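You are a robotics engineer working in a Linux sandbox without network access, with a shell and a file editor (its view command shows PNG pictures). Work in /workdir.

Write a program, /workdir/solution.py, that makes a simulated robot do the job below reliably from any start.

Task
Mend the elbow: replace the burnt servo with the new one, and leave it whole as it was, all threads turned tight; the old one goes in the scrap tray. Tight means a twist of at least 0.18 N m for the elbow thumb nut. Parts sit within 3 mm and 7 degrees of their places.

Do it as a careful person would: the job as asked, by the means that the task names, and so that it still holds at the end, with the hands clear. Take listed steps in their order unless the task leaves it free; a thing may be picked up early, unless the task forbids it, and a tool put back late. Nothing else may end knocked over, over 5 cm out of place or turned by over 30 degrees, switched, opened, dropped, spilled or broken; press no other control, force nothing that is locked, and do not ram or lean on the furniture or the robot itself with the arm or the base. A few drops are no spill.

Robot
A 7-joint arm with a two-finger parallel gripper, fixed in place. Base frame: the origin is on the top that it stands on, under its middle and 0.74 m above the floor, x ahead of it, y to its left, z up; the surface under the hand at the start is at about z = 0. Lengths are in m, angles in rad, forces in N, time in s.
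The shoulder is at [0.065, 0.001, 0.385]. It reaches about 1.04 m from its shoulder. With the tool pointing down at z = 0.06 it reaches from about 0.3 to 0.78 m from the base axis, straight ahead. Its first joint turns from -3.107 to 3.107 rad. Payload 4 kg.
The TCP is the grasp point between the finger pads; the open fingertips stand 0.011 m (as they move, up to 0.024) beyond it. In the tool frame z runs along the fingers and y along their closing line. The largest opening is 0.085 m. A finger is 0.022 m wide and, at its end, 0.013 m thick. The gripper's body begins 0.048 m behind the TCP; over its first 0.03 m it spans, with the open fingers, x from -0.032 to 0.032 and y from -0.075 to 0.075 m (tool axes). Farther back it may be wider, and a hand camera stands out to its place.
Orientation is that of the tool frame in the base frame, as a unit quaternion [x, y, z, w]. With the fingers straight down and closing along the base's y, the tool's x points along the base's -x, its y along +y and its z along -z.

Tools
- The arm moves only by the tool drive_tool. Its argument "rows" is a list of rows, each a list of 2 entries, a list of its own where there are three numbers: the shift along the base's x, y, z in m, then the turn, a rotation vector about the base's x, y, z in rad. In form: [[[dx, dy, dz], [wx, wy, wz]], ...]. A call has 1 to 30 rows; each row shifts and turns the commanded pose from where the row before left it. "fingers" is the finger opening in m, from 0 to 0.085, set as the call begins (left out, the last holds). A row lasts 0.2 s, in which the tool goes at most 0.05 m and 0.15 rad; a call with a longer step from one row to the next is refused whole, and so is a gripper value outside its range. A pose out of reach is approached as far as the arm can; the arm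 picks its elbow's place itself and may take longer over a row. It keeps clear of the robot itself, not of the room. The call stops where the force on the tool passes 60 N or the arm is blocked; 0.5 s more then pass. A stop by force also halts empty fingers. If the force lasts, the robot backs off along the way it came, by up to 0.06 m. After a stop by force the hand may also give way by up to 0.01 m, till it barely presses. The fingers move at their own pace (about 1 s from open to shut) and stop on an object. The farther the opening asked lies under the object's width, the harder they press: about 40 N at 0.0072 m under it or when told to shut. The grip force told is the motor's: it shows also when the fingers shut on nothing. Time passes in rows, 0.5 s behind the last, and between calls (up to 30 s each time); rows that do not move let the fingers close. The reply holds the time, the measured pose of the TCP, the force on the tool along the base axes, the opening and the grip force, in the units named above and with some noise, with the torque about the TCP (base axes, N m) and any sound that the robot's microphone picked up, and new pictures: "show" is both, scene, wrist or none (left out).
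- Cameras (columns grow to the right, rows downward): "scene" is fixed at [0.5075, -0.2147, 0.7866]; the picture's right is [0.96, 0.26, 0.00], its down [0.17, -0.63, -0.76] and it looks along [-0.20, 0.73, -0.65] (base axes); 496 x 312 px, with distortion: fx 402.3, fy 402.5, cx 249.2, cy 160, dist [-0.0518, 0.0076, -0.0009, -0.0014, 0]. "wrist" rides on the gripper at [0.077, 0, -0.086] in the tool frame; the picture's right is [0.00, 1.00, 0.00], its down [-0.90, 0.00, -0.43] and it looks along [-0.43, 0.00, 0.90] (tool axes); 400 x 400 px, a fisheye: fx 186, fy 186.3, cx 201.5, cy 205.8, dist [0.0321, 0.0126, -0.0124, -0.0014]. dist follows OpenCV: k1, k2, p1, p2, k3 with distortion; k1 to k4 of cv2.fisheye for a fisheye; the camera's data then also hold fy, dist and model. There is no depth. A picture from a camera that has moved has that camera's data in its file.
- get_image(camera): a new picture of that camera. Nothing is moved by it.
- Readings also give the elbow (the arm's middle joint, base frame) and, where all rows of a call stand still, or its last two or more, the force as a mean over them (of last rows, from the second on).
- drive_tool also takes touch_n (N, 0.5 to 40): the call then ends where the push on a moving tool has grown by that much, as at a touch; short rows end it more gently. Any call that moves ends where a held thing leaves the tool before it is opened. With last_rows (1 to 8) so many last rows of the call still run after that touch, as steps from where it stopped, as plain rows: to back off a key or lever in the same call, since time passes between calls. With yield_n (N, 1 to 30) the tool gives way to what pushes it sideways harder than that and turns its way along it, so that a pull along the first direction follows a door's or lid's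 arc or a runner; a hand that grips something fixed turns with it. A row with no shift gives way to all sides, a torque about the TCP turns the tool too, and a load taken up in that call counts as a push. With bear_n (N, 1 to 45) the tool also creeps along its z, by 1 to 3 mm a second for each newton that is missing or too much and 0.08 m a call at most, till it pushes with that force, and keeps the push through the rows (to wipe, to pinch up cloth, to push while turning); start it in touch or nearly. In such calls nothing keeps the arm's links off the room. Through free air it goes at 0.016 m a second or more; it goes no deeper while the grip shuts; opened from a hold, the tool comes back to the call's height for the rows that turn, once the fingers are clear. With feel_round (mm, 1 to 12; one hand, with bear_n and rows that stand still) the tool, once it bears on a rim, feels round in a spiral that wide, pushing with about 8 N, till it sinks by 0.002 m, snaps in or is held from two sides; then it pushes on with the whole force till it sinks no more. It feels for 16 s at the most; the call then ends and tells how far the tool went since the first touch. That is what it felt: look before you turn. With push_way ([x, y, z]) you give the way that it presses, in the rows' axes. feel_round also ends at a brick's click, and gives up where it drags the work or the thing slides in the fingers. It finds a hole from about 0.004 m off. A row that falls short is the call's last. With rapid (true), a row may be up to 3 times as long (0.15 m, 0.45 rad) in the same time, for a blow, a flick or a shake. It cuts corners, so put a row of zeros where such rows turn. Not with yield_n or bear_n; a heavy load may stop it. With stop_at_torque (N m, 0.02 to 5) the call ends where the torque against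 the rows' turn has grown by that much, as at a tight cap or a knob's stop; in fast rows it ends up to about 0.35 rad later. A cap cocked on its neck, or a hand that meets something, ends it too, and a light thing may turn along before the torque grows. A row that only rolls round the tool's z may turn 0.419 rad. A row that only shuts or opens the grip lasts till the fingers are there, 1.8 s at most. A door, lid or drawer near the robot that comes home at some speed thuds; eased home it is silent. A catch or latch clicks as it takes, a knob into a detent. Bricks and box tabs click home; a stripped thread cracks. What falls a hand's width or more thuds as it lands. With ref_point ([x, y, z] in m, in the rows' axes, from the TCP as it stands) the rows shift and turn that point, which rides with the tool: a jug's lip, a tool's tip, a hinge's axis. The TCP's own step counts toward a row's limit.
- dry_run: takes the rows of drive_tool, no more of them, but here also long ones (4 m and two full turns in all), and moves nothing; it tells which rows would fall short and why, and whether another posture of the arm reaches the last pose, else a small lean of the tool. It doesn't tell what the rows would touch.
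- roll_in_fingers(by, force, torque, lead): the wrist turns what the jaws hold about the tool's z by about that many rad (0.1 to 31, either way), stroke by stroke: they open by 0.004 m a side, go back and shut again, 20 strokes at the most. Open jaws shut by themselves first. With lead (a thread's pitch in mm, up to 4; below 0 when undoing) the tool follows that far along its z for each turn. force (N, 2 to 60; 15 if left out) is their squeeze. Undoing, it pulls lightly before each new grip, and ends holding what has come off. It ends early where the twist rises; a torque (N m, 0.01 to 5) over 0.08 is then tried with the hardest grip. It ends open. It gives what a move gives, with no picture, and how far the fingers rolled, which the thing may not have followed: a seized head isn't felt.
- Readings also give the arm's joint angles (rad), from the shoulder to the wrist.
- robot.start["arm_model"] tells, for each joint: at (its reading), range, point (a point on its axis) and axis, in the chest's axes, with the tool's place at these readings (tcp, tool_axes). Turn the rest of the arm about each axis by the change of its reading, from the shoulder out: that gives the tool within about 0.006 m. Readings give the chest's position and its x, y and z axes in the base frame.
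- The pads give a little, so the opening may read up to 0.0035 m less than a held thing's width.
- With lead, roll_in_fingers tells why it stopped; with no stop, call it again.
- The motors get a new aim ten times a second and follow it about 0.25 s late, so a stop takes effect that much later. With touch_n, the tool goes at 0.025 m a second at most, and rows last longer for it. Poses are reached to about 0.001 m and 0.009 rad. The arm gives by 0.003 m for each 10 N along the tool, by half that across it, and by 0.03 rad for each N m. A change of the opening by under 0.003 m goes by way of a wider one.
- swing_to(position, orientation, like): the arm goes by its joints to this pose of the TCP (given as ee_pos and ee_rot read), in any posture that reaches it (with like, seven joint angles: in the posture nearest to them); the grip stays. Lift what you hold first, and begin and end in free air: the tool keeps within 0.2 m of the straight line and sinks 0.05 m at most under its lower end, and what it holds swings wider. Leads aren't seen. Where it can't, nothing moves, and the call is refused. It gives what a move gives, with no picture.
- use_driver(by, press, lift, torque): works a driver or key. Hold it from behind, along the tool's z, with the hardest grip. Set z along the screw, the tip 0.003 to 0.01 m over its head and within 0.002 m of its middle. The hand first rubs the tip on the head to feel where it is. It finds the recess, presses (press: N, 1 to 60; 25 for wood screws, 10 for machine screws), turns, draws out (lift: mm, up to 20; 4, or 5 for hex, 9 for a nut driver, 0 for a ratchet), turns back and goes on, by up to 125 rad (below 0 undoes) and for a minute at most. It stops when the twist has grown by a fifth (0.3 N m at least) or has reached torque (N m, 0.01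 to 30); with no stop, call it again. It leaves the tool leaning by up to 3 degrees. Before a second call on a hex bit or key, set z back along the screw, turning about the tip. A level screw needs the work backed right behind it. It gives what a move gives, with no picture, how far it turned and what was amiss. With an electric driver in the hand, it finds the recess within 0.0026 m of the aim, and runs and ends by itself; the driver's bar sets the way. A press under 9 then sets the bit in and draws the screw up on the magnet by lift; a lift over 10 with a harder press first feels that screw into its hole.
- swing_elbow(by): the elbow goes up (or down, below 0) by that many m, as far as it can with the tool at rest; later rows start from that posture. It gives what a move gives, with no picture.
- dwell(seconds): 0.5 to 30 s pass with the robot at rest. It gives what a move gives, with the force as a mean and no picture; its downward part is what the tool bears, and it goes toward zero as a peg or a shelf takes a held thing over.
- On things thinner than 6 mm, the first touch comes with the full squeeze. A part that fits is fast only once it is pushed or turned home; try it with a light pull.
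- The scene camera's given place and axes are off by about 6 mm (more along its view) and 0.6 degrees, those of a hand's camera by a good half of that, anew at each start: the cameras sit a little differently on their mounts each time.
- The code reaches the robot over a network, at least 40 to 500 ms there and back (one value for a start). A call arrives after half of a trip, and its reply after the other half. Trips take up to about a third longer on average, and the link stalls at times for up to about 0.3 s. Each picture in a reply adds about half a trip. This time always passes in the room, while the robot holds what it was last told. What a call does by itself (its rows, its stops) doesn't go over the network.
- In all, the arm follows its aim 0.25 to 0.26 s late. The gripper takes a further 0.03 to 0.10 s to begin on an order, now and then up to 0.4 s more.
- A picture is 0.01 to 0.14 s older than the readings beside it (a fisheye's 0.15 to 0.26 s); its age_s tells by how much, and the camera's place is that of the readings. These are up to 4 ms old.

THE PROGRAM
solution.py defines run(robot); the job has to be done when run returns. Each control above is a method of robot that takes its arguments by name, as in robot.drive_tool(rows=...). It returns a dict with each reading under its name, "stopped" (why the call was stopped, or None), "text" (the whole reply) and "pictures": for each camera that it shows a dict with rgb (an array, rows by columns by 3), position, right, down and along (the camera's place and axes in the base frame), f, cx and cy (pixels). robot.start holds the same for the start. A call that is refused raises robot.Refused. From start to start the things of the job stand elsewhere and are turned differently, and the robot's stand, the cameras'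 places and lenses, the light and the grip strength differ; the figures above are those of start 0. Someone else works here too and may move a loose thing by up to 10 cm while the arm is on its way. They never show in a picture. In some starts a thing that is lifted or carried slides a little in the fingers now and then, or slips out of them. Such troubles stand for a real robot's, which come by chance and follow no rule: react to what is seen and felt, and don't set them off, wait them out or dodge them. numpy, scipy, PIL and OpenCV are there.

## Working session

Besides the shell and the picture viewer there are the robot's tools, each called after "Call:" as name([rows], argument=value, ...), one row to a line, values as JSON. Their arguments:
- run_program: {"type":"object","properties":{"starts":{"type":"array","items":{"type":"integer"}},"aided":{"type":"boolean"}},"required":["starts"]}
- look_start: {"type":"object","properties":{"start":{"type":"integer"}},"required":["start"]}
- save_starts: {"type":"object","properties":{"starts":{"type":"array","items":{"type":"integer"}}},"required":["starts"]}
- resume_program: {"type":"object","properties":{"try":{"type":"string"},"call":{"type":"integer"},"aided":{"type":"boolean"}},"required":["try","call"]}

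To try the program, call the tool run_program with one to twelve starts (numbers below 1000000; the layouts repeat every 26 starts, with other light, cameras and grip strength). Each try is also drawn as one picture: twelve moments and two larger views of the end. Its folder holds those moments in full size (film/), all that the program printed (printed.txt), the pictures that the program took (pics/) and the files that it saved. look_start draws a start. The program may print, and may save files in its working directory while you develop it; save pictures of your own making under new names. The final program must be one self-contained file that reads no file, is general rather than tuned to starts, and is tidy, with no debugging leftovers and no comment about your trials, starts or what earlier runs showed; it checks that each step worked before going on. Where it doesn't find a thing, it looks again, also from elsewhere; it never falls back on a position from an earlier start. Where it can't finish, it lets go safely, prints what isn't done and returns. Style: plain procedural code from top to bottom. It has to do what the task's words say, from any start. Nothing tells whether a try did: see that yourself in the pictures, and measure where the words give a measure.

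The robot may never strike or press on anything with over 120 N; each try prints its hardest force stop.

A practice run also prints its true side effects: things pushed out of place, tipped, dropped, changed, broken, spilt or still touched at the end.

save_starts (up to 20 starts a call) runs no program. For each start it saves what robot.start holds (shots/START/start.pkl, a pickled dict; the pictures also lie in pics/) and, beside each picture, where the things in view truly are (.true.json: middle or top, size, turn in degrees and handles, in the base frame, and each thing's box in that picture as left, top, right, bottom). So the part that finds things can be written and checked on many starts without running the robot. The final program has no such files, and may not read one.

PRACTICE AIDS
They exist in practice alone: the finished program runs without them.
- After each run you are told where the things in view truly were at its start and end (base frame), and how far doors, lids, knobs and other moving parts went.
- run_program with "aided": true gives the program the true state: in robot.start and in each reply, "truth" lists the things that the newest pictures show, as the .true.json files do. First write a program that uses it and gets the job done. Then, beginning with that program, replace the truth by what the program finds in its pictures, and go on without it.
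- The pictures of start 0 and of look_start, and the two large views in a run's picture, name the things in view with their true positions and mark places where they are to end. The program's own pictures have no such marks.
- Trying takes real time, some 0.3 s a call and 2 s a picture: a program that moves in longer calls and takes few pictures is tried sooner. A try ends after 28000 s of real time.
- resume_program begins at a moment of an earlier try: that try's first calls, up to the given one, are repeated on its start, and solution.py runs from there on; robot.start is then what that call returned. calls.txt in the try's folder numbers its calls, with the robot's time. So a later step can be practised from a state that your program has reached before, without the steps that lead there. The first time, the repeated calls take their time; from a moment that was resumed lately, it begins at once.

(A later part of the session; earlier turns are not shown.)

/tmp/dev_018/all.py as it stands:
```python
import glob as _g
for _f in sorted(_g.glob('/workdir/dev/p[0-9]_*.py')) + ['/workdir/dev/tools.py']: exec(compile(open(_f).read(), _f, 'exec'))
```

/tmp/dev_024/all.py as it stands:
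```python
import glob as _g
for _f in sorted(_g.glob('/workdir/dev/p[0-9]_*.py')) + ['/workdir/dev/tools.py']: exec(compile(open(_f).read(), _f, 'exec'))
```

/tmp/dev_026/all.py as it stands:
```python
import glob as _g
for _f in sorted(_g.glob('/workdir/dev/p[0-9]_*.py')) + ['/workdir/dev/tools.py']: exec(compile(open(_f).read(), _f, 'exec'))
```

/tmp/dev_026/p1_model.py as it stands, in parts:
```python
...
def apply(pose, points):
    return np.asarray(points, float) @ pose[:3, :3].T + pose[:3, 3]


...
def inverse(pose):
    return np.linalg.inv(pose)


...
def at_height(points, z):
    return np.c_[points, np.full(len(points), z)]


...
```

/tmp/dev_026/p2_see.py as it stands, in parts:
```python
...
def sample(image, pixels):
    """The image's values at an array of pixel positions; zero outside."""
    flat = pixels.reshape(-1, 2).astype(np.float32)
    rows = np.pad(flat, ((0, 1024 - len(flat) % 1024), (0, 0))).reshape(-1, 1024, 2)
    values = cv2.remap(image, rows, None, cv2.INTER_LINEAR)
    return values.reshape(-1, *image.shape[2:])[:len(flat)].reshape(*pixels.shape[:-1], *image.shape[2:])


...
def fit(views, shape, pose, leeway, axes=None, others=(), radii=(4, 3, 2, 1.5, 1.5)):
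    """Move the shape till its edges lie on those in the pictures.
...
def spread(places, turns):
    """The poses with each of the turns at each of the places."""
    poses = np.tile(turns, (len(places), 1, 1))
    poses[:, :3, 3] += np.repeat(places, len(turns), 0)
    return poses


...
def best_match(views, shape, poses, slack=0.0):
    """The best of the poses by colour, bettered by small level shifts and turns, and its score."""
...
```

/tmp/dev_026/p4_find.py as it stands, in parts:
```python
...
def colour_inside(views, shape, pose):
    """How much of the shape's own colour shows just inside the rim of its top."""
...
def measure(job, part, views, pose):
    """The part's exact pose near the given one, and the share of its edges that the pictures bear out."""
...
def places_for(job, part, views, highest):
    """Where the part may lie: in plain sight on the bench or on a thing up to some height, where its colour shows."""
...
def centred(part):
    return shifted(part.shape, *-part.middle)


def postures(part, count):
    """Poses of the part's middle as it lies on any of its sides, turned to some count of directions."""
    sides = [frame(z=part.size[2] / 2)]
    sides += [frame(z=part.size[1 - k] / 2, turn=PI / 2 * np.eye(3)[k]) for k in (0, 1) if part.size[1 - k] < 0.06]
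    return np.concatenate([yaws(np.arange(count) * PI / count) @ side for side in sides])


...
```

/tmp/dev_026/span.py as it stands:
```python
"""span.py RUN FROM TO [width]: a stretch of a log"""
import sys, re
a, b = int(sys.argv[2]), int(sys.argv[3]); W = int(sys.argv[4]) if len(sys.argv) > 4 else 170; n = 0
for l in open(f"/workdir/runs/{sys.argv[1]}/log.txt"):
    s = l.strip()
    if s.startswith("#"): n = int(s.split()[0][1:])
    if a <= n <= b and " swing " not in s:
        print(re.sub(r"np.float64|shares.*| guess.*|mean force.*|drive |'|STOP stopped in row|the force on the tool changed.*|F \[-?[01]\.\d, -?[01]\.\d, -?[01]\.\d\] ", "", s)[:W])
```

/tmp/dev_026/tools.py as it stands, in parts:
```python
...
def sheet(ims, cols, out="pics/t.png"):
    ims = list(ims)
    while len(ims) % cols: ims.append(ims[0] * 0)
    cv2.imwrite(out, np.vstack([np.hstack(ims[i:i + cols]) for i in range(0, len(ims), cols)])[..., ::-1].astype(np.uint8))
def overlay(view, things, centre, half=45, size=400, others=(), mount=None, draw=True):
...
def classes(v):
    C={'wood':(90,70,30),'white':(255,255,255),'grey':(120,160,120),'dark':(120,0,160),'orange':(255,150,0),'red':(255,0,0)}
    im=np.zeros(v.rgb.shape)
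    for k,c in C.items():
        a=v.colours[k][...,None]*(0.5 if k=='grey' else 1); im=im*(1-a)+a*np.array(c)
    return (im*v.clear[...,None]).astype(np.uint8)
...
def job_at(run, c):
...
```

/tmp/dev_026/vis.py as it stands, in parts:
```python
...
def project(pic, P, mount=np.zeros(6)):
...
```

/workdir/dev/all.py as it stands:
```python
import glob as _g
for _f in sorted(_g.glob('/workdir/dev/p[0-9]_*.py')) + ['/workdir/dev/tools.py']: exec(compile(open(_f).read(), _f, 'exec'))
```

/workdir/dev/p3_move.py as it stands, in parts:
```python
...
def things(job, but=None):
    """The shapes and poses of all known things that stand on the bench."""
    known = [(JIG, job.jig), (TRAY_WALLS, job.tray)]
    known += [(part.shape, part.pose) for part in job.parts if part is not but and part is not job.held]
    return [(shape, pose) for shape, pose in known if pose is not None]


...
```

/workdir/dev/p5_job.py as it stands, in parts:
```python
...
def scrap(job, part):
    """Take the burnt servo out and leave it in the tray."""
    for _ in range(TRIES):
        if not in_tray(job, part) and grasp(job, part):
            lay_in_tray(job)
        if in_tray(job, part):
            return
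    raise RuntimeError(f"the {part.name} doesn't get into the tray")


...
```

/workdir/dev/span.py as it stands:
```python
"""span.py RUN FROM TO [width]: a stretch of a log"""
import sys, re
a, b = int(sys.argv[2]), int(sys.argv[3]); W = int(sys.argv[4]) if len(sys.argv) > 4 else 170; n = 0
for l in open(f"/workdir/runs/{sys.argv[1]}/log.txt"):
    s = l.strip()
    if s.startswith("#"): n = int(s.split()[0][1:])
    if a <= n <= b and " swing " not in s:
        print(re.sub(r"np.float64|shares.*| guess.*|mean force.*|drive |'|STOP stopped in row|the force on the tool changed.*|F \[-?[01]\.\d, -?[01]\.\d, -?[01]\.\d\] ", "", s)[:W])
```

View /workdir/pics/t.png

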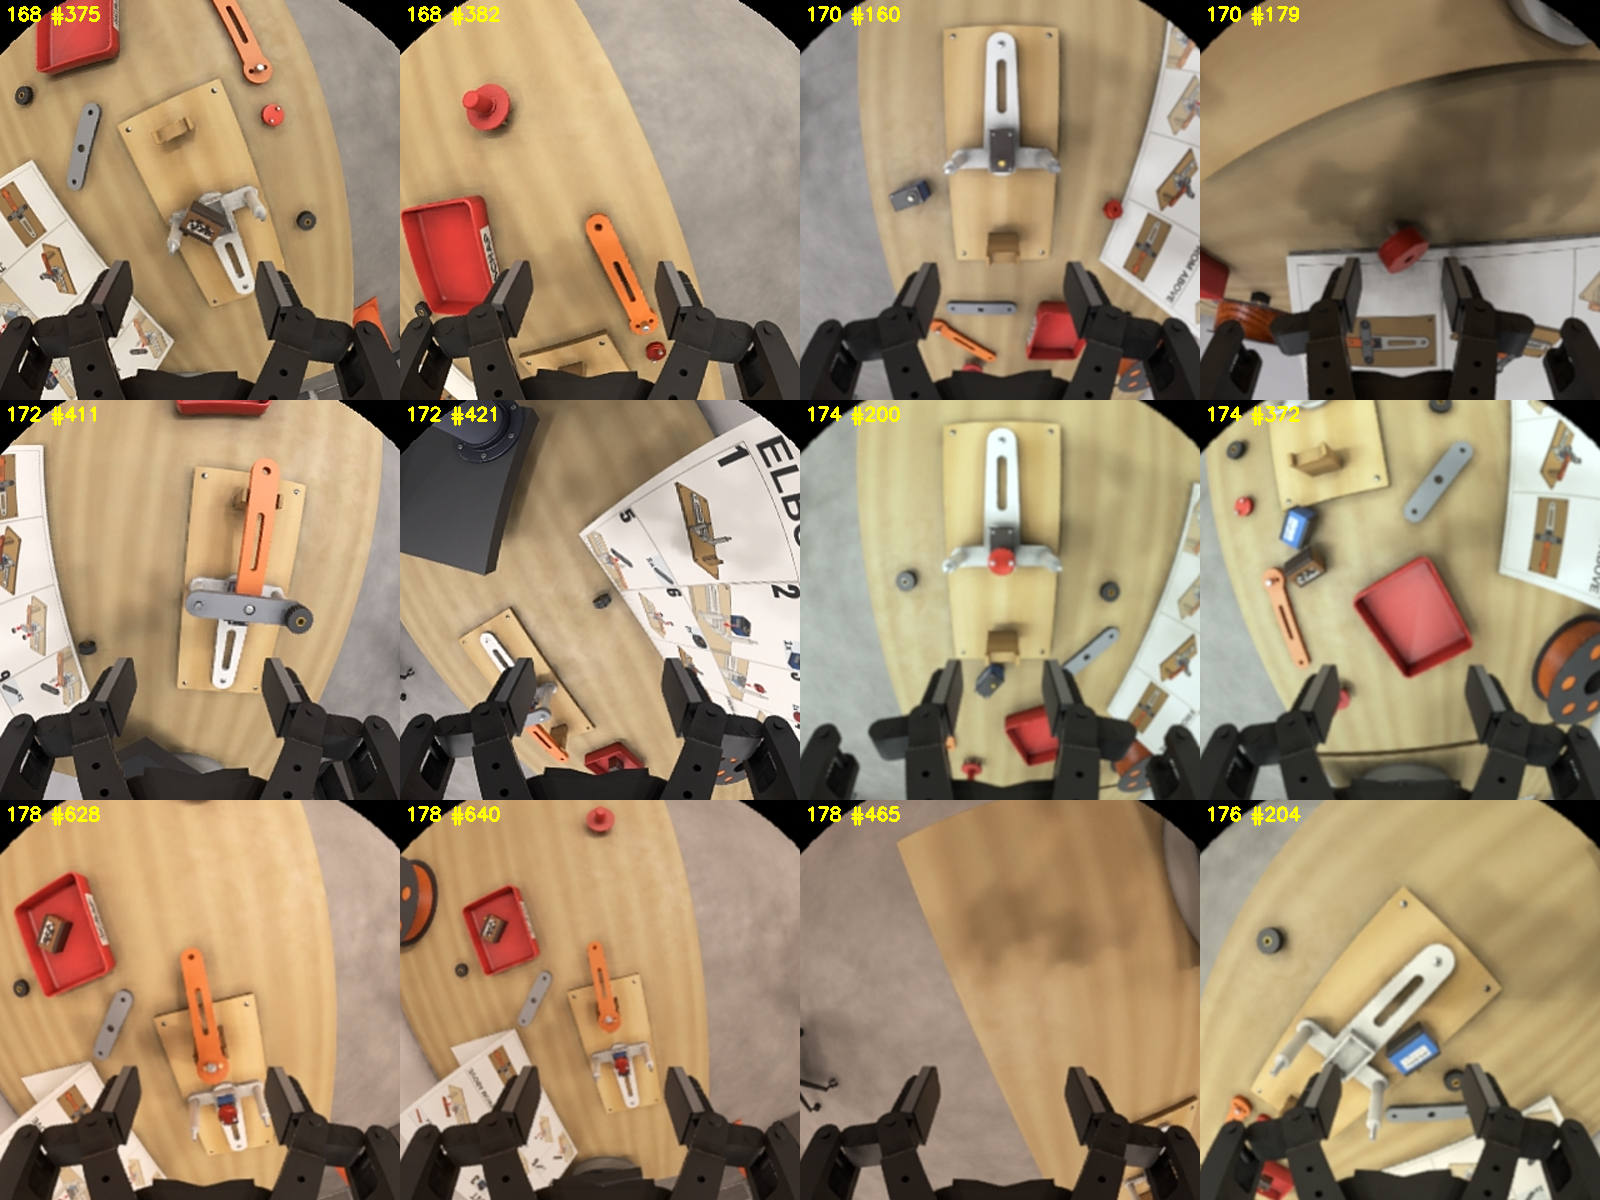

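```bash
cd /workdir; grep -n "confirm horn False" runs/028_start174/log.txt | head -3 | cut -c1-200; python3 dev/span.py 028_start174 168 182 140 | grep "show" | head -4; grep -c "confirm [a-z ]* False" runs/02[68]_*/log.txt | tr '\n' ' '; cat > /tmp/v2.py <<'EOF'
exec(open('dev/all.py').read())
ims = []
for run, c, name in (("028_start174", int(sys.argv[1]), "horn"), ("026_start129", 122, "horn")):
    job, r, v = job_at(run, c); part = next(p for p in job.parts if p.name == name)
    pose, share = measure(job, part, [v], part.pose)
    print(run, share, colour_inside([v], part.shape, pose), fit([v], part.shape, part.pose, [0.003, 0.003, 0, 0, 0, 0.08], others=things(job, but=part))[1])
    body = part.shape[0]; px = project(v, apply(pose, at_height(body.outline - 0.003 * body.normals, body.z1 - 0.002)))
    print(np.round(sample(v.rgb, px)[::6]), sample(v.clear, px).mean())
    ims += [overlay(v, [(part.shape, pose)], apply(pose, part.middle), 50, 300), overlay(v, [], apply(pose, part.middle), 50, 300)]
    v.lens = {**v.lens, "rgb": classes(v)}; ims.append(overlay(v, [], apply(pose, part.middle), 50, 300))
sheet(ims, 3)
EOF
```

```text
246:    < confirm horn False (-0.0 0.0 59.0 y0.0 t0.0) TRUE (0.4 0.2 59.0 y0.2 t0.1) tilt 0 shares [0.57]
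262:    < confirm horn False (0.1 -0.1 59.0 y-0.1 t0.1) TRUE (0.4 0.2 59.0 y0.2 t0.1) tilt 0 shares [0.51]
278:    < confirm horn False (0.2 -0.2 58.9 y0.1 t0.1) TRUE (0.4 0.2 59.0 y0.2 t0.1) tilt 0 shares [0.62]
#171 t878 1 {show: wrist} (286.5 -110.6 75.6 y0.1 t0.5) w42.8 q7 -0.27 el 0.67
#176 t887 1 {show: wrist} (-1.4 0.5 145.0 y-45.1 t0.2) w44.9 q7 -0.75 el 0.48
#180 t894 1 {show: wrist} (39.9 0.4 219.6 y-0.3 t0.3) w44.9 q7 0.03 el 0.58
runs/026_start105/log.txt:0 runs/026_start107/log.txt:1 runs/026_start123/log.txt:0 runs/026_start129/log.txt:1 runs/026_start130/log.txt:2 runs/026_start133/log.txt:0 runs/026_start140/log.txt:1 runs/026_start144/log.txt:0 runs/028_start165/log.txt:1 runs/028_start166/log.txt:0 runs/028_start167/log.txt:46 runs/028_start168/log.txt:1 runs/028_start170/log.txt:1 runs/028_start172/log.txt:2 runs/028_start174/log.txt:16 runs/028_start176/log.txt:2 runs/028_start178/log.txt:15 runs/028_start182/log.txt:1 
```

```bash
cd /workdir; python3 /tmp/v2.py 176
```

```text
028_start174 0.0 0.19539893 0.6818181818181818
[[245. 207. 200.]
 [238. 196. 189.]
 [235. 155. 147.]
 [240. 183. 176.]
 [244. 197. 190.]
 [234. 186. 181.]
 [246. 204. 199.]
 [244. 207. 200.]] 1.0
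026_start129 0.0 0.3477589 0.6744186046511628
[[253. 196. 186.]
 [247. 127. 114.]
 [213. 132. 120.]
 [255. 194. 184.]
 [255. 194. 185.]
 [141.  65.  57.]
 [255. 183. 173.]
 [255. 201. 190.]] 1.0
```

View /workdir/pics/t.png

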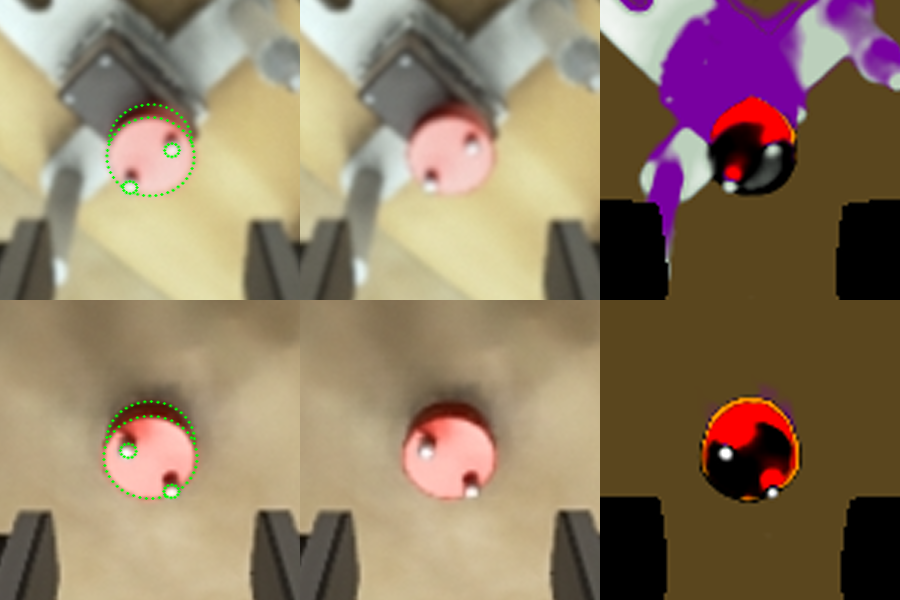

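```bash
cd /workdir; cat > /tmp/v3.py <<'EOF'
exec(open('dev/all.py').read())
ims = []
for run, c, name in (("028_start168", 375, "burnt servo"), ("028_start174", 372, "burnt servo"), ("028_start178", 628, "forearm")):
    job, r, v = job_at(run, c); part = next(p for p in job.parts if p.name == name)
    t = [t for t in r["truth"] if name in t["name"]][0]; c0 = np.array(t["centre"])
    places = places_for(job, part, [v], 0.098); near = places[np.linalg.norm(places[:, :2] - c0[:2], axis=1) < 0.03]
    P = postures(part, 6 if part.size.max() < 0.06 else 18)
    a, sa = best_match([v], centred(part), spread(places, P)); b, sb = best_match([v], centred(part), spread(near, P))
    J = inverse(job.jig)
    print(run, len(places), len(near), "best %.2f" % sa, np.round(apply(J, a[:3, 3]) * 1000), "near %.2f" % sb, b is not None and np.round(apply(J, b[:3, 3]) * 1000), "true", np.round(apply(J, c0) * 1000), t["tilt"])
    h = 80 if name == "forearm" else 45
    ims += [overlay(v, [(centred(part), b)] if b is not None else [], c0, h, 300), overlay(v, [(centred(part), a)], a[:3, 3], h, 300)]
    v.lens = {**v.lens, "rgb": np.repeat((v.colours[part.shape[0].colour] * 255).astype(np.uint8)[..., None], 3, 2)}; ims += [overlay(v, [], c0, h, 300), overlay(v, [], a[:3, 3], h, 300)]
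sheet(ims, 4)
EOF
python3 /tmp/v3.py; for s in 168:368:420 174:365:420 178:621:680; do IFS=: read a b c <<< $s; python3 dev/span.py 028_start$a $b $c 120 | grep "glimpse\|pose_from" | head -8; done
```

```text
028_start168 1997 113 best 0.64 [ 262. -110.   29.] near 0.60 [12. 12. 48.] true [-6. 20. 48.] 94
028_start174 2199 98 best 0.68 [245. 125.  22.] near 0.63 [225. -45.  22.] true [232. -50.  18.] 132
028_start178 960 97 best 0.63 [147.   4.  18.] near 0.63 [147.   4.  18.] true [159.  -1.  57.] 34
< glimpse burnt servo (262.2 -110.0 28.7 y-8.3 t0.0)
< pose_from burnt servo None  TRUE (-5.6 19.8 48.0 y-45.2 t0.0) tilt 94 [[0.71, 0.0, 0.0, 0.0, 170.26]]
< glimpse burnt servo (150.0 -115.0 24.2 y-19.2 t90.0)
< pose_from burnt servo None  TRUE (-5.6 19.8 48.0 y-45.2 t0.0) tilt 94 [[0.52, 0.0, 0.0, 0.0, 170.97]]
< glimpse burnt servo (13.6 6.4 58.4 y104.8 t90.0)
< pose_from burnt servo None  TRUE (-5.6 19.8 48.0 y-45.2 t0.0) tilt 94 [[1.73, 0.0, 0.0, 0.0, 94.74]]
< glimpse burnt servo (104.3 1.4 34.4 y97.9 t90.0)
< pose_from burnt servo None  TRUE (-5.6 19.8 48.0 y-45.2 t0.0) tilt 94 [[0.87, 0.0, 0.0, 0.0, 90.41]]
< glimpse burnt servo (245.0 125.0 22.4 y-55.2 t90.0)
< pose_from burnt servo None  TRUE (231.5 -50.1 17.8 y-179.8 t0.1) tilt 132 [[0.41, 0.0, 0.0, 0.0, 152.42]]
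< glimpse burnt servo (225.0 -45.0 22.4 y-27.5 t90.0)
< pose_from burnt servo None  TRUE (231.5 -50.1 17.8 y-179.8 t0.1) tilt 132 [[0.65, 0.0, 0.0, 0.0, 92.37]]
< glimpse burnt servo (230.0 -92.0 22.4 y-96.7 t89.9)
< pose_from burnt servo None  TRUE (231.5 -50.1 17.8 y-179.8 t0.1) tilt 132 [[0.71, 0.0, 0.0, 0.0, 175.73]]
< glimpse burnt servo (343.0 -100.0 28.7 y-179.8 t0.1)
< pose_from burnt servo None  TRUE (231.5 -50.1 17.8 y-179.8 t0.1) tilt 132 [[0.33, 0.0, 0.0, 0.0, 99.46]]
< glimpse forearm (147.0 4.0 17.7 y175.0 t0.0)
< pose_from forearm None  TRUE (158.7 -0.9 57.1 y0.4 t0.0) tilt 34 [[0.68, 0.0, 0.0, 0.0, 93.68]]
< glimpse forearm None
< glimpse forearm (516.0 296.0 17.8 y43.3 t90.0)
< pose_from forearm None  TRUE (158.7 -0.9 57.1 y0.4 t0.0) tilt 34 [[0.66, 0.0, 0.0, 0.0, 84.6]]
< glimpse forearm (419.0 298.0 17.8 y43.3 t90.0)
< pose_from forearm None  TRUE (158.7 -0.9 57.1 y0.4 t0.0) tilt 34 [[0.97, 0.0, 0.0, 0.0, 83.52]]
< glimpse forearm (387.0 320.0 17.8 y43.3 t90.0)
```

View /workdir/pics/t.png

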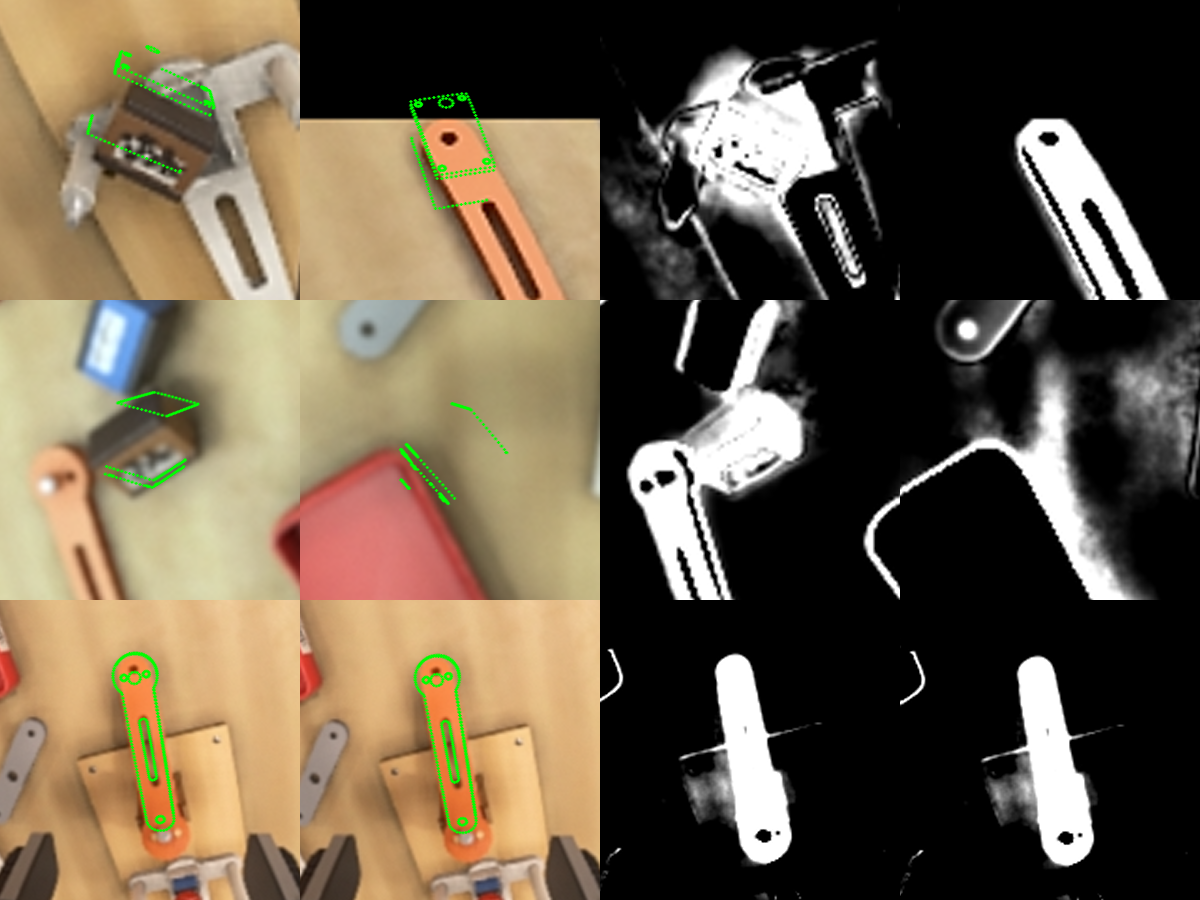

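```bash
cd /workdir && wc -l dev/p*.py && cat dev/p1_model.py
```

```text
  235 dev/p1_model.py
  273 dev/p2_see.py
  297 dev/p3_move.py
  337 dev/p4_find.py
  486 dev/p5_job.py
   12 dev/photos.py
    9 dev/pic.py
 1649 total
"""Replace the burnt servo of the elbow joint with the new one."""
from itertools import product
from types import SimpleNamespace

import cv2
import numpy as np
from scipy import ndimage
from scipy.spatial.transform import Rotation

PI = np.pi
UP = np.array([0.0, 0.0, 1.0])
SIDES = (-1, 1)


# ---------------------------------------------------------------- poses

def frame(x=0.0, y=0.0, z=0.0, yaw=0.0, turn=(0, 0, 0)):
    """A 4 x 4 pose: turned by a rotation vector, then about z, then shifted."""
    pose = np.eye(4)
    pose[:3, :3] = (Rotation.from_rotvec([0, 0, yaw]) * Rotation.from_rotvec(turn)).as_matrix()
    pose[:3, 3] = x, y, z
    return pose


def apply(pose, points):
    return np.asarray(points, float) @ pose[:3, :3].T + pose[:3, 3]


def apply_each(poses, points):
    return points @ poses[:, :3, :3].transpose(0, 2, 1) + poses[:, None, :3, 3]


def inverse(pose):
    return np.linalg.inv(pose)


def raised(pose, by):
    return frame(z=by) @ pose


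def wrap(angle):
    return (angle + PI) % (2 * PI) - PI


def yaw_of(pose):
    return np.arctan2(-pose[..., 0, 1], pose[..., 1, 1])


def tilt(pose):
    return np.arccos(np.clip(pose[..., 2, 2], -1, 1))


def turned_about(point, turn):
    return frame(*point, turn=turn) @ frame(*-np.asarray(point))


def turn_between(a, b):
    return Rotation.from_matrix(b[:3, :3] @ a[:3, :3].T).as_rotvec()


def distance(a, b):
    return np.linalg.norm(a[:3, 3] - b[:3, 3])


def angle(a, b):
    return np.linalg.norm(turn_between(a, b))


def grid(*axes):
    return np.stack(np.meshgrid(*axes, indexing="ij"), -1).reshape(-1, len(axes))


# ---------------------------------------------------------------- shapes

ANGLES = np.radians(np.arange(0, 360, 15))
NORMALS = np.stack([np.cos(ANGLES), np.sin(ANGLES)], 1)


def disc(radius, x=0.0, y=0.0):
    return [(x, y, radius)]


def block(x0, x1, y0, y1, radius=0.5):
    x0, x1, y0, y1 = *sorted([x0, x1]), *sorted([y0, y1])
    return [(x, y, radius) for x in (x0 + radius, x1 - radius) for y in (y0 + radius, y1 - radius)]


def solid(circles, z0, z1, colour=None, rims="top"):
    """An upright prism over the hull of some circles (x, y, radius), all given in mm.

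    rims names the outlines that show as edges; a solid without height is a hole's mouth or a mark.
    """
    circles = np.array(circles, float) / 1000
    fine = np.linspace(0, 2 * PI, 181)
    ways = np.stack([np.cos(fine), np.sin(fine)], 1)
    outer = circles[np.argmax(ways @ circles[:, :2].T + circles[:, 2], 1)]
    hull = outer[:, :2] + outer[:, 2:] * ways
    length = np.r_[0, np.cumsum(np.linalg.norm(np.diff(hull, axis=0), axis=1))]
    count = int(np.clip(length[-1] / 0.002, 12, 120))
    at = (np.arange(count) + 0.5) * length[-1] / count
    facing = np.interp(at, length, fine)
    return SimpleNamespace(
        outline=np.stack([np.interp(at, length, hull[:, k]) for k in (0, 1)], 1),
        normals=np.stack([np.cos(facing), np.sin(facing)], 1),
        corners=circles[:, :2] + circles[:, 2:] * np.sign(circles[:, :2]) * 0.7,
        reach=np.max(NORMALS @ circles[:, :2].T + circles[:, 2], 1),
        z0=z0 / 1000, z1=z1 / 1000, colour=colour, rims=rims)


def shifted(shape, x, y, z):
    return [SimpleNamespace(**{**vars(piece), "outline": piece.outline + [x, y], "z0": piece.z0 + z,
                               "z1": piece.z1 + z, "reach": piece.reach + NORMALS @ [x, y]}) for piece in shape]


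def at_height(points, z):
    return np.c_[points, np.full(len(points), z)]


def rims_of(piece):
    return np.vstack([at_height(piece.outline, piece.z0), at_height(piece.outline, piece.z1)])


def points_on(shape):
    """A thin cloud of points over the shape's ends."""
    points = []
    for piece in [piece for piece in shape if piece.z1 > piece.z0]:
        rims, middle = rims_of(piece), np.r_[piece.outline.mean(0), 0]
        points += [rims[::4], ((rims - middle) * [0.5, 0.5, 1] + middle)[::8]]
    return np.vstack(points)


def depth_in(piece, points):
    """How far points lie inside the outline of a solid."""
    return np.min(piece.reach - points[:, :2] @ NORMALS.T, 1)


def finger_reach(opening):
    """How far the fingertips stand beyond the TCP."""
    return np.interp(opening, [0.02, 0.036, 0.045, 0.06, 0.085], [0.0241, 0.0231, 0.0218, 0.0189, 0.0107])


def hand_shape(opening):
    """Fingers, knuckles, body and camera in the tool frame."""
    half, tip = 500 * opening, 1000 * finger_reach(opening)
    shape = [solid(block(-11, 11, s * half, s * (half + 13)), tip - 45, tip) for s in SIDES]
    shape += [solid(block(-19, 19, s * (half + 2), s * (half + 35)), -70, tip - 44) for s in SIDES]
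    shape += [solid(block(-15, 15, s * 45, s * 75), -90, -34) for s in SIDES]
    shape += [solid(block(-8, 8, s * (half + 13), s * (half + 42)), -50, tip - 31) for s in SIDES]
    return shape + [solid(block(-36, 36, -66, 66, 20), -140, -50), solid(block(40, 102, -22, 22, 8), -130, -70)]


WRIST = [solid(disc(50), z - 60, z) for z in (-150, -270)]
JIG = [
    solid(block(-170, 149.7, -69.7, 69.7), 0, 11.8),
    solid([(-140, 0, 16), (0, 0, 22)], 12, 21.8, "white"),
    solid([(-114.8, 0, 5.8), (-60.2, 0, 5.8)], 21.8, 21.8),
    solid([(0, -50, 12), (0, 50, 12)], 12, 21.8),
    solid(block(-37.3, 15.3, -16, 16), 22, 35.8, rims=""),
    solid(block(-34.3, 12.6, -13.2, 13.2), 35.8, 35.8),
    solid(block(103, 116.4, -20, 20), 12, 71, rims=""),
    *[solid(block(103, 116.4, 16 * s, 20 * s), 71, 79.5) for s in SIDES],
    *[solid(disc(7, 0, 50 * s), 22, 84) for s in SIDES],
    *[solid(disc(3, 0, 50 * s), 84, 103, rims="") for s in SIDES],
    *[solid(disc(3.5, x, 58.2 * s), 11.8, 11.8) for x in (-158.6, 138.3) for s in SIDES]]
SERVO = [
    solid(block(-22.4, 22.4, -12.2, 12.2, 1), 1, 34.4, "dark", "top foot"),
    solid(block(-22.4, 22.4, -12.2, 12.2, 1), 30.8, 30.8),
    solid(disc(8, 11), 34.4, 37, rims=""),
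    solid(disc(2.8, 11), 37, 44),
    *[solid(disc(1.3, 19.3 * s, 9.4 * t), 34.9, 34.9) for s in SIDES for t in SIDES]]
BURNT_SERVO = [SimpleNamespace(**{**vars(SERVO[0]), "colour": "scorched"}), *SERVO[1:]]
SERVO_SIDES = [
    solid(block(-22.4, 22.4, -12.2, 12.2, 1), 5.5, 30, rims="foot corners"),
    solid(block(-15.5, 15.5, -12.2, 12.2), 14.5, 27.3, rims="top foot corners")]
PIN = 0.009
HORN = [
    solid(disc(13.8), 1, 12, "red", "top foot"),
    *[solid(disc(2.2, 0, 9 * s), 12, 19.6) for s in SIDES]]
FOREARM = [
    solid([(-50, 0, 13), (85, 0, 13)], 0.6, 12, "orange", "top foot"),
    solid(disc(17.8, -50), 0.6, 12, "orange", "top foot"),
    solid([(-10.2, 0, 3.3), (40.2, 0, 3.3)], 12, 12),
    solid(disc(3.9, 85.3), 12, 12),
    solid(disc(4.7, -50), 12, 23),
    *[solid(disc(2.5, -50, 9.1 * s), 12, 12) for s in SIDES]]
BRIDGE = [
    solid([(0, -50, 12.9), (0, 50, 12.9)], 0, 10, "grey", "top foot"),
    solid(disc(5.5), 10, 10),
    *[solid(disc(3.5, 0, 50 * s), 10, 10) for s in SIDES]]
NUT = [
    solid(disc(13.5), 3.8, 15, "dark", "top foot"),
    solid(disc(8), 0, 3.8, rims=""),
    solid(disc(5), 15, 15),
    solid(disc(2.7), 15, 15)]
TRAY = [solid(block(-70, 70, -55, 55, 9), 3, 35, "red")]
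TRAY_WALLS = [
    solid(block(-70, 70, -55, 55), 0, 4),
    *[solid(block(-70, 70, 51 * s, 55 * s), 0, 35) for s in SIDES],
    *[solid(block(66 * s, 70 * s, -55, 55), 0, 35) for s in SIDES]]


def new_part(name, shape, seat, rise, grips, lead, spots=(), marks=(), metal="steel", alike=(0,), sides=(),
             screwed=False):
    """A part and how it is handled; lengths are given in mm.

    seat: its place on the jig; rise: the TCP's height over its foot in a grip; grips: the hand's yaw
    against the part and the width there; lead: how far over the seat it begins to engage;
    spots: where else than at its middle it can be gripped;
    alike: turns that leave its outline the same; marks: the tips of its metal pins, which tell these apart;
    sides: further edges that show when it has fallen over.
    """
    body = np.vstack([rims_of(piece) for piece in shape if piece.colour])
    return SimpleNamespace(
        name=name, shape=shape, middle=(body.min(0) + body.max(0)) / 2, size=np.ptp(body, axis=0),
        seat=np.array(seat) / 1000, rise=rise / 1000, lead=lead / 1000, spots=np.array([(0, 0), *spots]) / 1000,
        grips=[(yaw, width / 1000) for yaw, width in grips], marks=np.reshape(marks, (-1, 3)) / 1000,
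        metal=metal, alike=alike, in_full=[*shape, *sides], screwed=screwed, round=len(shape[0].corners) == 1,
        pose=None, fitted=False)


def new_parts():
    """The nuts, bridge, forearm, horn and burnt servo in the order of taking off, then the new servo."""
    across, along, all_round = (PI / 2, -PI / 2), (0, PI), np.arange(8) * PI / 4
    servo = dict(seat=(-11, 0, 22), rise=42, lead=14, marks=[(11, 0, 44)], metal="brass", alike=(0, PI),
                 sides=SERVO_SIDES, grips=[*product(across, [45]), *product(along, [24.4])])
    return [
        *[new_part(name, NUT, (0, y, 94), 26.5, product(all_round, [27.4]), 9, screwed=True)
          for name, y in (("front nut", -50), ("back nut", 50))],
        new_part("bridge", BRIDGE, (0, 0, 84), 26, product(across, [26]), 19, spots=product([0], (-44, -22, 22, 44))),
        new_part("forearm", FOREARM, (50, 0, 71), 25.5, product(along, [26]), 9,
                 spots=product((-20, 20, 45, 70), [0]), marks=[(-50, 0, 23)]),
        new_part("horn", HORN, (0, 0, 59), 26, product(all_round, [28]), 7,
                 marks=[(0, 9, 19.6), (0, -9, 19.6)], alike=np.radians(np.arange(-90, 90, 4))),
        new_part("burnt servo", BURNT_SERVO, **servo),
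        new_part("new servo", SERVO, **servo)]
```

```bash
cd /workdir && cat dev/p2_see.py
```

```text
# ---------------------------------------------------------------- pictures

def camera_pose(view, mount=None):
    """Where the camera of a view really stood, given the error of its mount."""
    mount = view.mount if mount is None else mount
    return view.given @ frame(*mount[:3], turn=mount[3:])


def project(view, points, mount=None):
    camera = camera_pose(view, mount)
    x, y, z = np.moveaxis((points - camera[:3, 3]) @ camera[:3, :3], -1, 0)
    lens, k = view.lens, view.lens["dist"]
    if lens["model"] == "fisheye":
        radius = np.hypot(x, y) + 1e-12
        angle = np.minimum(np.arctan2(radius, z), 1.3)
        s = angle * angle
        scale = angle * (1 + s * (k[0] + s * (k[1] + s * (k[2] + s * k[3])))) / radius
        u, v = x * scale, y * scale
    else:
        x, y = x / np.maximum(z, 1e-3), y / np.maximum(z, 1e-3)
        s = np.minimum(x * x + y * y, 2)
        scale = 1 + s * (k[0] + s * (k[1] + s * k[4]))
        u = x * scale + 2 * k[2] * x * y + k[3] * (s + 2 * x * x)
        v = y * scale + 2 * k[3] * x * y + k[2] * (s + 2 * y * y)
    return np.stack([lens["f"] * u + lens["cx"], lens["fy"] * v + lens["cy"]], -1)


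def sample(image, pixels):
    """The image's values at an array of pixel positions; zero outside."""
    flat = pixels.reshape(-1, 2).astype(np.float32)
    rows = np.pad(flat, ((0, 1024 - len(flat) % 1024), (0, 0))).reshape(-1, 1024, 2)
    values = cv2.remap(image, rows, None, cv2.INTER_LINEAR)
    return values.reshape(-1, *image.shape[2:])[:len(flat)].reshape(*pixels.shape[:-1], *image.shape[2:])


def paint(mask, view, points, value):
    """Fill the outline that a convex heap of points has in the picture."""
    hull = cv2.convexHull(np.round(project(view, points)).astype(np.int32))
    cv2.fillConvexPoly(mask, hull, value)


def tool_pose(reply):
    return frame(*reply["ee_pos"], turn=Rotation.from_quat(reply["ee_rot"]).as_rotvec())


def ramp(value, low, high):
    return np.clip((value - low) / (high - low), 0, 1)


def colours_of(view):
    """For each colour of the job, how much each pixel has it. Colours are judged against the bench's wood."""
    red, green, blue = np.moveaxis(np.log(view.rgb + 8), -1, 0)
    tone = np.stack([red - green, blue - green, green], -1)
    tan = (view.clear > 0) & (green > 3.8) & (abs(red - green - 0.17) < 0.17) & (abs(blue - green + 0.45) < 0.27)
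    wood = np.median(tone[tan], 0) if tan.sum() > 500 else [0.15, -0.3, 5.1]
    warm, cool, light = np.moveaxis(tone - wood, -1, 0).astype(np.float32)
    neutral = ramp(cool - warm, 0.15, 0.3)
    bluish = ramp(cool - warm, 0.55, 0.7)
    ruddy = ramp(warm + cool, 0.33, 0.5) * ramp(warm, 0.15, 0.3)
    brown = ramp(abs(warm - 0.16), 0.15, 0.11) * np.maximum(ramp(light, -0.1, -0.3), ramp(warm + cool, 0.07, 0.13))
    black = ramp(light, -0.8, -1.05) * ramp(warm, 0.2, 0.1)
    dark = np.max([ramp(cool, 0.05, 0.17) * ramp(light, 0, -0.25) * (1 - ruddy), black, bluish], 0)
    return {
        "wood": ramp(np.hypot(warm / 0.1, cool / 0.17), 1.2, 0.8) * ramp(light, -1.3, -0.9),
        "white": neutral * ramp(light, -0.4, -0.1),
        "grey": neutral * ramp(light, -1.2, -0.8) * ramp(light, 0.35, 0.15),
        "dark": dark,
        "blue": bluish,
        "scorched": np.maximum(dark - bluish, brown),
        "steel": neutral,
        "brass": ramp(cool, -0.05, -0.18) * ramp(warm, 0.17, 0.1),
        "orange": ramp(warm, 0.08, 0.16) * ramp(warm - cool, 0, 0.1) * (1 - ruddy),
        "red": ruddy}


def view_of(reply, camera, mount, holding=False):
    """A picture with its camera's pose and a mask of the pixels that show the scene or a held part."""
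    lens = reply["pictures"][camera]
    view = SimpleNamespace(lens=lens, mount=mount, given=np.eye(4), tool=tool_pose(reply))
    view.given[:3] = np.array([lens["right"], lens["down"], lens["along"], lens["position"]]).T
    view.rgb = cv2.GaussianBlur(lens["rgb"].astype(np.float32), (0, 0), 0.6)
    view.clear = np.ones(view.rgb.shape[:2], np.float32)
    if lens["model"] == "fisheye":
        rows, columns = np.indices(view.clear.shape)
        view.clear[np.hypot(columns - lens["cx"], rows - lens["cy"]) > 1.1 * lens["f"]] = 0
        view.clear[rows > lens["cy"] + 0.63 * lens["f"]] = 0
        for piece in hand_shape(reply["gripper_width"])[:6]:
            paint(view.clear, view, apply(view.tool, rims_of(piece)), 0)
        view.clear = cv2.erode(view.clear, np.ones((5, 5)))
        if holding:
            half = reply["gripper_width"] / 2 - 0.001
            paint(view.clear, view, apply(view.tool, grid([0.011], [-half, half], [-0.018, 0.03])), 1)
    view.colours = colours_of(view)
    return view


def hidden(points, eye, things):
    """Which points the eye can't see because one of the things (shape, pose) is in the way."""
    result = np.zeros(len(points), bool)
    for shape, pose in things:
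        back = inverse(pose)
        start = apply(back, points)
        ray = apply(back, eye) - start
        for piece in shape:
            if piece.z1 == piece.z0:
                continue
            depth = np.c_[piece.reach - start[:, :2] @ NORMALS.T, piece.z1 - start[:, 2], start[:, 2] - piece.z0]
            rate = np.c_[ray[:, :2] @ NORMALS.T, ray[:, 2], -ray[:, 2]] + 1e-12
            crossing = (depth - 0.0003) / rate
            enters = np.max(np.where(rate < 0, crossing, 0), 1)
            leaves = np.min(np.where(rate > 0, crossing, 1), 1)
            result |= np.maximum(enters, 0) < leaves
    return result


def edges_of(shape):
    """Points along the shape's edges, and the edges' directions there."""
    points, ways = [], []
    for piece in shape:
        keep = np.ones(len(piece.outline), bool)
        for other in shape:
            if other is not piece and (other.z0, other.z1) == (piece.z0, piece.z1) and other.z1 > other.z0:
                keep &= depth_in(other, piece.outline) < 0.0003
        for rim, z in (("top", piece.z1), ("foot", piece.z0)):
            if rim in piece.rims:
                points.append(at_height(piece.outline[keep], z))
                ways.append(at_height(piece.normals[keep, ::-1] * [-1, 1], 0))
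        for z in np.arange(piece.z0 + 0.001, piece.z1, 0.002) if "corners" in piece.rims else []:
            points.append(at_height(piece.corners, z))
            ways.append(np.tile(UP, (len(piece.corners), 1)))
    return np.vstack(points), np.vstack(ways)


def match_edges(view, points, ways, mount, radius):
    """For each model edge point: the nearby picture edge, its normal and its contrast."""
    pixels = project(view, points, mount)
    along = project(view, points + 0.0005 * ways, mount) - pixels
    along /= np.linalg.norm(along, axis=1, keepdims=True) + 1e-12
    across = along[:, ::-1] * [1, -1]
    offsets = np.arange(-radius - 1, radius + 1.01, 0.5)
    line = pixels[:, None] + offsets[:, None] * across[:, None]
    profile = sum(sample(view.rgb, line + step * along[:, None]) for step in (-1, 0, 1)) / 3
    slope = np.linalg.norm(profile[:, 2:] - profile[:, :-2], axis=2)
    before, middle, after = slope[:, :-2], slope[:, 1:-1], slope[:, 2:]
    peaks = np.where((middle >= before) & (middle > after), middle, 0)
    best = np.argmax(np.sqrt(peaks) * np.exp(-0.5 * (offsets[2:-2] / radius) ** 2), 1)
    each = np.arange(len(points))
    a, b, c = before[each, best], middle[each, best], after[each, best]
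    offset = offsets[2:-2][best] + 0.25 * np.clip((a - c) / (a - 2 * b + c - 1e-9), -1, 1)
    return pixels + offset[:, None] * across, across, peaks[each, best]


def fit(views, shape, pose, leeway, axes=None, others=(), radii=(4, 3, 2, 1.5, 1.5)):
    """Move the shape till its edges lie on those in the pictures.

    leeway is how far it may plausibly be off along and about the axes (its own, if none are given);
    six more figures let the camera's mount vary too. Returns the pose, the share of its visible
    edges that were found, and the mount's error.
    """
    points, ways = edges_of(shape)
    axes = pose if axes is None else axes
    scale = np.pad(leeway, (0, 12 - len(leeway)))
    free = np.flatnonzero(scale)

    def state(x):
        change = np.zeros(12)
        change[free] = x * scale[free]
        return axes @ frame(*change[:3], turn=change[3:6]) @ inverse(axes) @ pose, views[0].mount + change[6:]

    def misfit(x):
        now, mount = state(x)
        return np.concatenate([np.sum((project(view, apply(now, points[seen]), mount) - target) * across, 1)
                               for view, seen, target, across, _ in matches])

    x = np.zeros(len(free))
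    for span in radii:
        now, mount = state(x)
        world, matches = apply(now, points), []
        for view in views:
            seen = sample(view.clear, project(view, world, mount)) > 0.99
            seen &= ~hidden(world, camera_pose(view, mount)[:3, 3], [(shape, now), *others])
            if seen.any():
                found = match_edges(view, world[seen], ways[seen] @ now[:3, :3].T, mount, span)
                matches.append((view, seen, *found))
        if sum(match[1].sum() for match in matches) < 12:
            return pose, 0.0, views[0].mount
        contrast = np.concatenate([match[4] for match in matches])
        error = misfit(x)
        slopes = np.array([(misfit(x + 0.01 * step) - error) / 0.01 for step in np.eye(len(x))]).T
        change = np.zeros(len(x))
        for _ in range(6):
            weight = np.minimum(contrast / 25, 1) ** 2 / (1 + ((error + slopes @ change) / (0.25 * span)) ** 2)
            change = -np.linalg.solve(slopes.T * weight @ slopes + np.eye(len(x)), slopes.T * weight @ error + x)
        x += change
    found = (np.abs(misfit(x)) < 0.7) & (contrast > 6)
    return state(x)[0], found.mean(), state(x)[1]


def by_pins(view, pose):
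    """The horn's pose, turned so that the picture is mirrored about each pin; for pins seen one behind the other."""
    eye = camera_pose(view)[:3, 3]
    offsets, turn = np.arange(-50, 51) * 0.0001, 0
    for side in SIDES:
        line = apply(pose, grid([0], [PIN * side], np.linspace(0.014, 0.021, 8)))
        across = np.cross(line[-1] - eye, pose[:3, 2])
        if abs(across @ pose[:3, 0]) < 0.9 * np.linalg.norm(across):
            return pose
        strips = sample(view.rgb, project(view, line[:, None] + offsets[:, None] * pose[:3, 0]))
        windows = np.lib.stride_tricks.sliding_window_view(strips, 61, 1)
        skew = np.sum((windows - windows[..., ::-1]) ** 2, (0, 2, 3)) / windows.var(3).sum((0, 2))
        turn -= side * offsets[30 + np.argmin(skew)] / (2 * PIN)
    return pose @ frame(yaw=turn)


def agreement(views, shape, poses, slack=0.0):
    """For each pose, how well the shape's colours show inside its outline and end there: 1 at best, 0 for not."""
    score, seen, full = np.zeros(len(poses)), np.zeros(len(poses)), 0
    for piece in [piece for piece in shape if piece.colour]:
        keep = np.arange(len(piece.outline)) % (1 + len(piece.outline) // 20) == 0
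        for other in shape:
            if other is not piece and other.z1 > other.z0 and other.z1 >= piece.z1:
                keep &= depth_in(other, piece.outline) < -0.001
        outline, normals = piece.outline[keep], piece.normals[keep]
        full += len(outline) * 2
        for view in views:
            eye = np.einsum("nji,nj->ni", poses[:, :3, :3], camera_pose(view)[:3, 3] - poses[:, :3, 3])
            outward = (eye[:, :2] @ normals.T - np.sum(outline * normals, 1))[..., None]
            middle, half = (piece.z1 + piece.z0) / 2, (piece.z1 - piece.z0) / 2
            over = eye[:, 2, None, None] - middle
            end = -np.sign(outward * over)
            rim = at_height(outline, middle) + end * half * UP
            away = (abs(over) * at_height(normals, 0) + end * abs(outward) * UP) / np.hypot(over, outward)
            sign = view.clear * (2 * view.colours[piece.colour] - 1)
            for out, weight in ((-0.003 - slack, 1), (0.005 + slack, -1)):
                pixels = project(view, apply_each(poses, rim + out * away))
                score += weight * sample(sign, pixels).sum(1)
                seen += sample(view.clear, pixels).sum(1)
    return score / np.maximum(seen, 0.7 * full)


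def spread(places, turns):
    """The poses with each of the turns at each of the places."""
    poses = np.tile(turns, (len(places), 1, 1))
    poses[:, :3, 3] += np.repeat(places, len(turns), 0)
    return poses


def yaws(angles):
    return np.array([frame(yaw=yaw) for yaw in angles])


def best_match(views, shape, poses, slack=0.0):
    """The best of the poses by colour, bettered by small level shifts and turns, and its score."""
    if not len(poses):
        return None, 0.0
    scores = np.concatenate([agreement(views, shape, poses[k:k + 5000], slack) for k in range(0, len(poses), 5000)])
    best = poses[np.argmax(scores)]
    steps = np.linspace(-0.006, 0.006, 7)
    turns = yaws(np.linspace(-0.12, 0.12, 7)) @ frame(*-best[:3, 3]) @ best
    poses = spread(best[:3, 3] + grid(steps, steps, [0]), turns)
    scores = agreement(views, shape, poses)
    return poses[np.argmax(scores)], scores.max()


def showing(views, colour, points):
    """Which points have the colour close by in most of the views that show them."""
    votes = np.zeros(len(points))
    for view in views:
        pixels = project(view, points)
        votes += sample(view.clear, pixels) * (sample(cv2.dilate(view.colours[colour], np.ones((5, 5))), pixels) - 0.4)
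    return votes > 0
```

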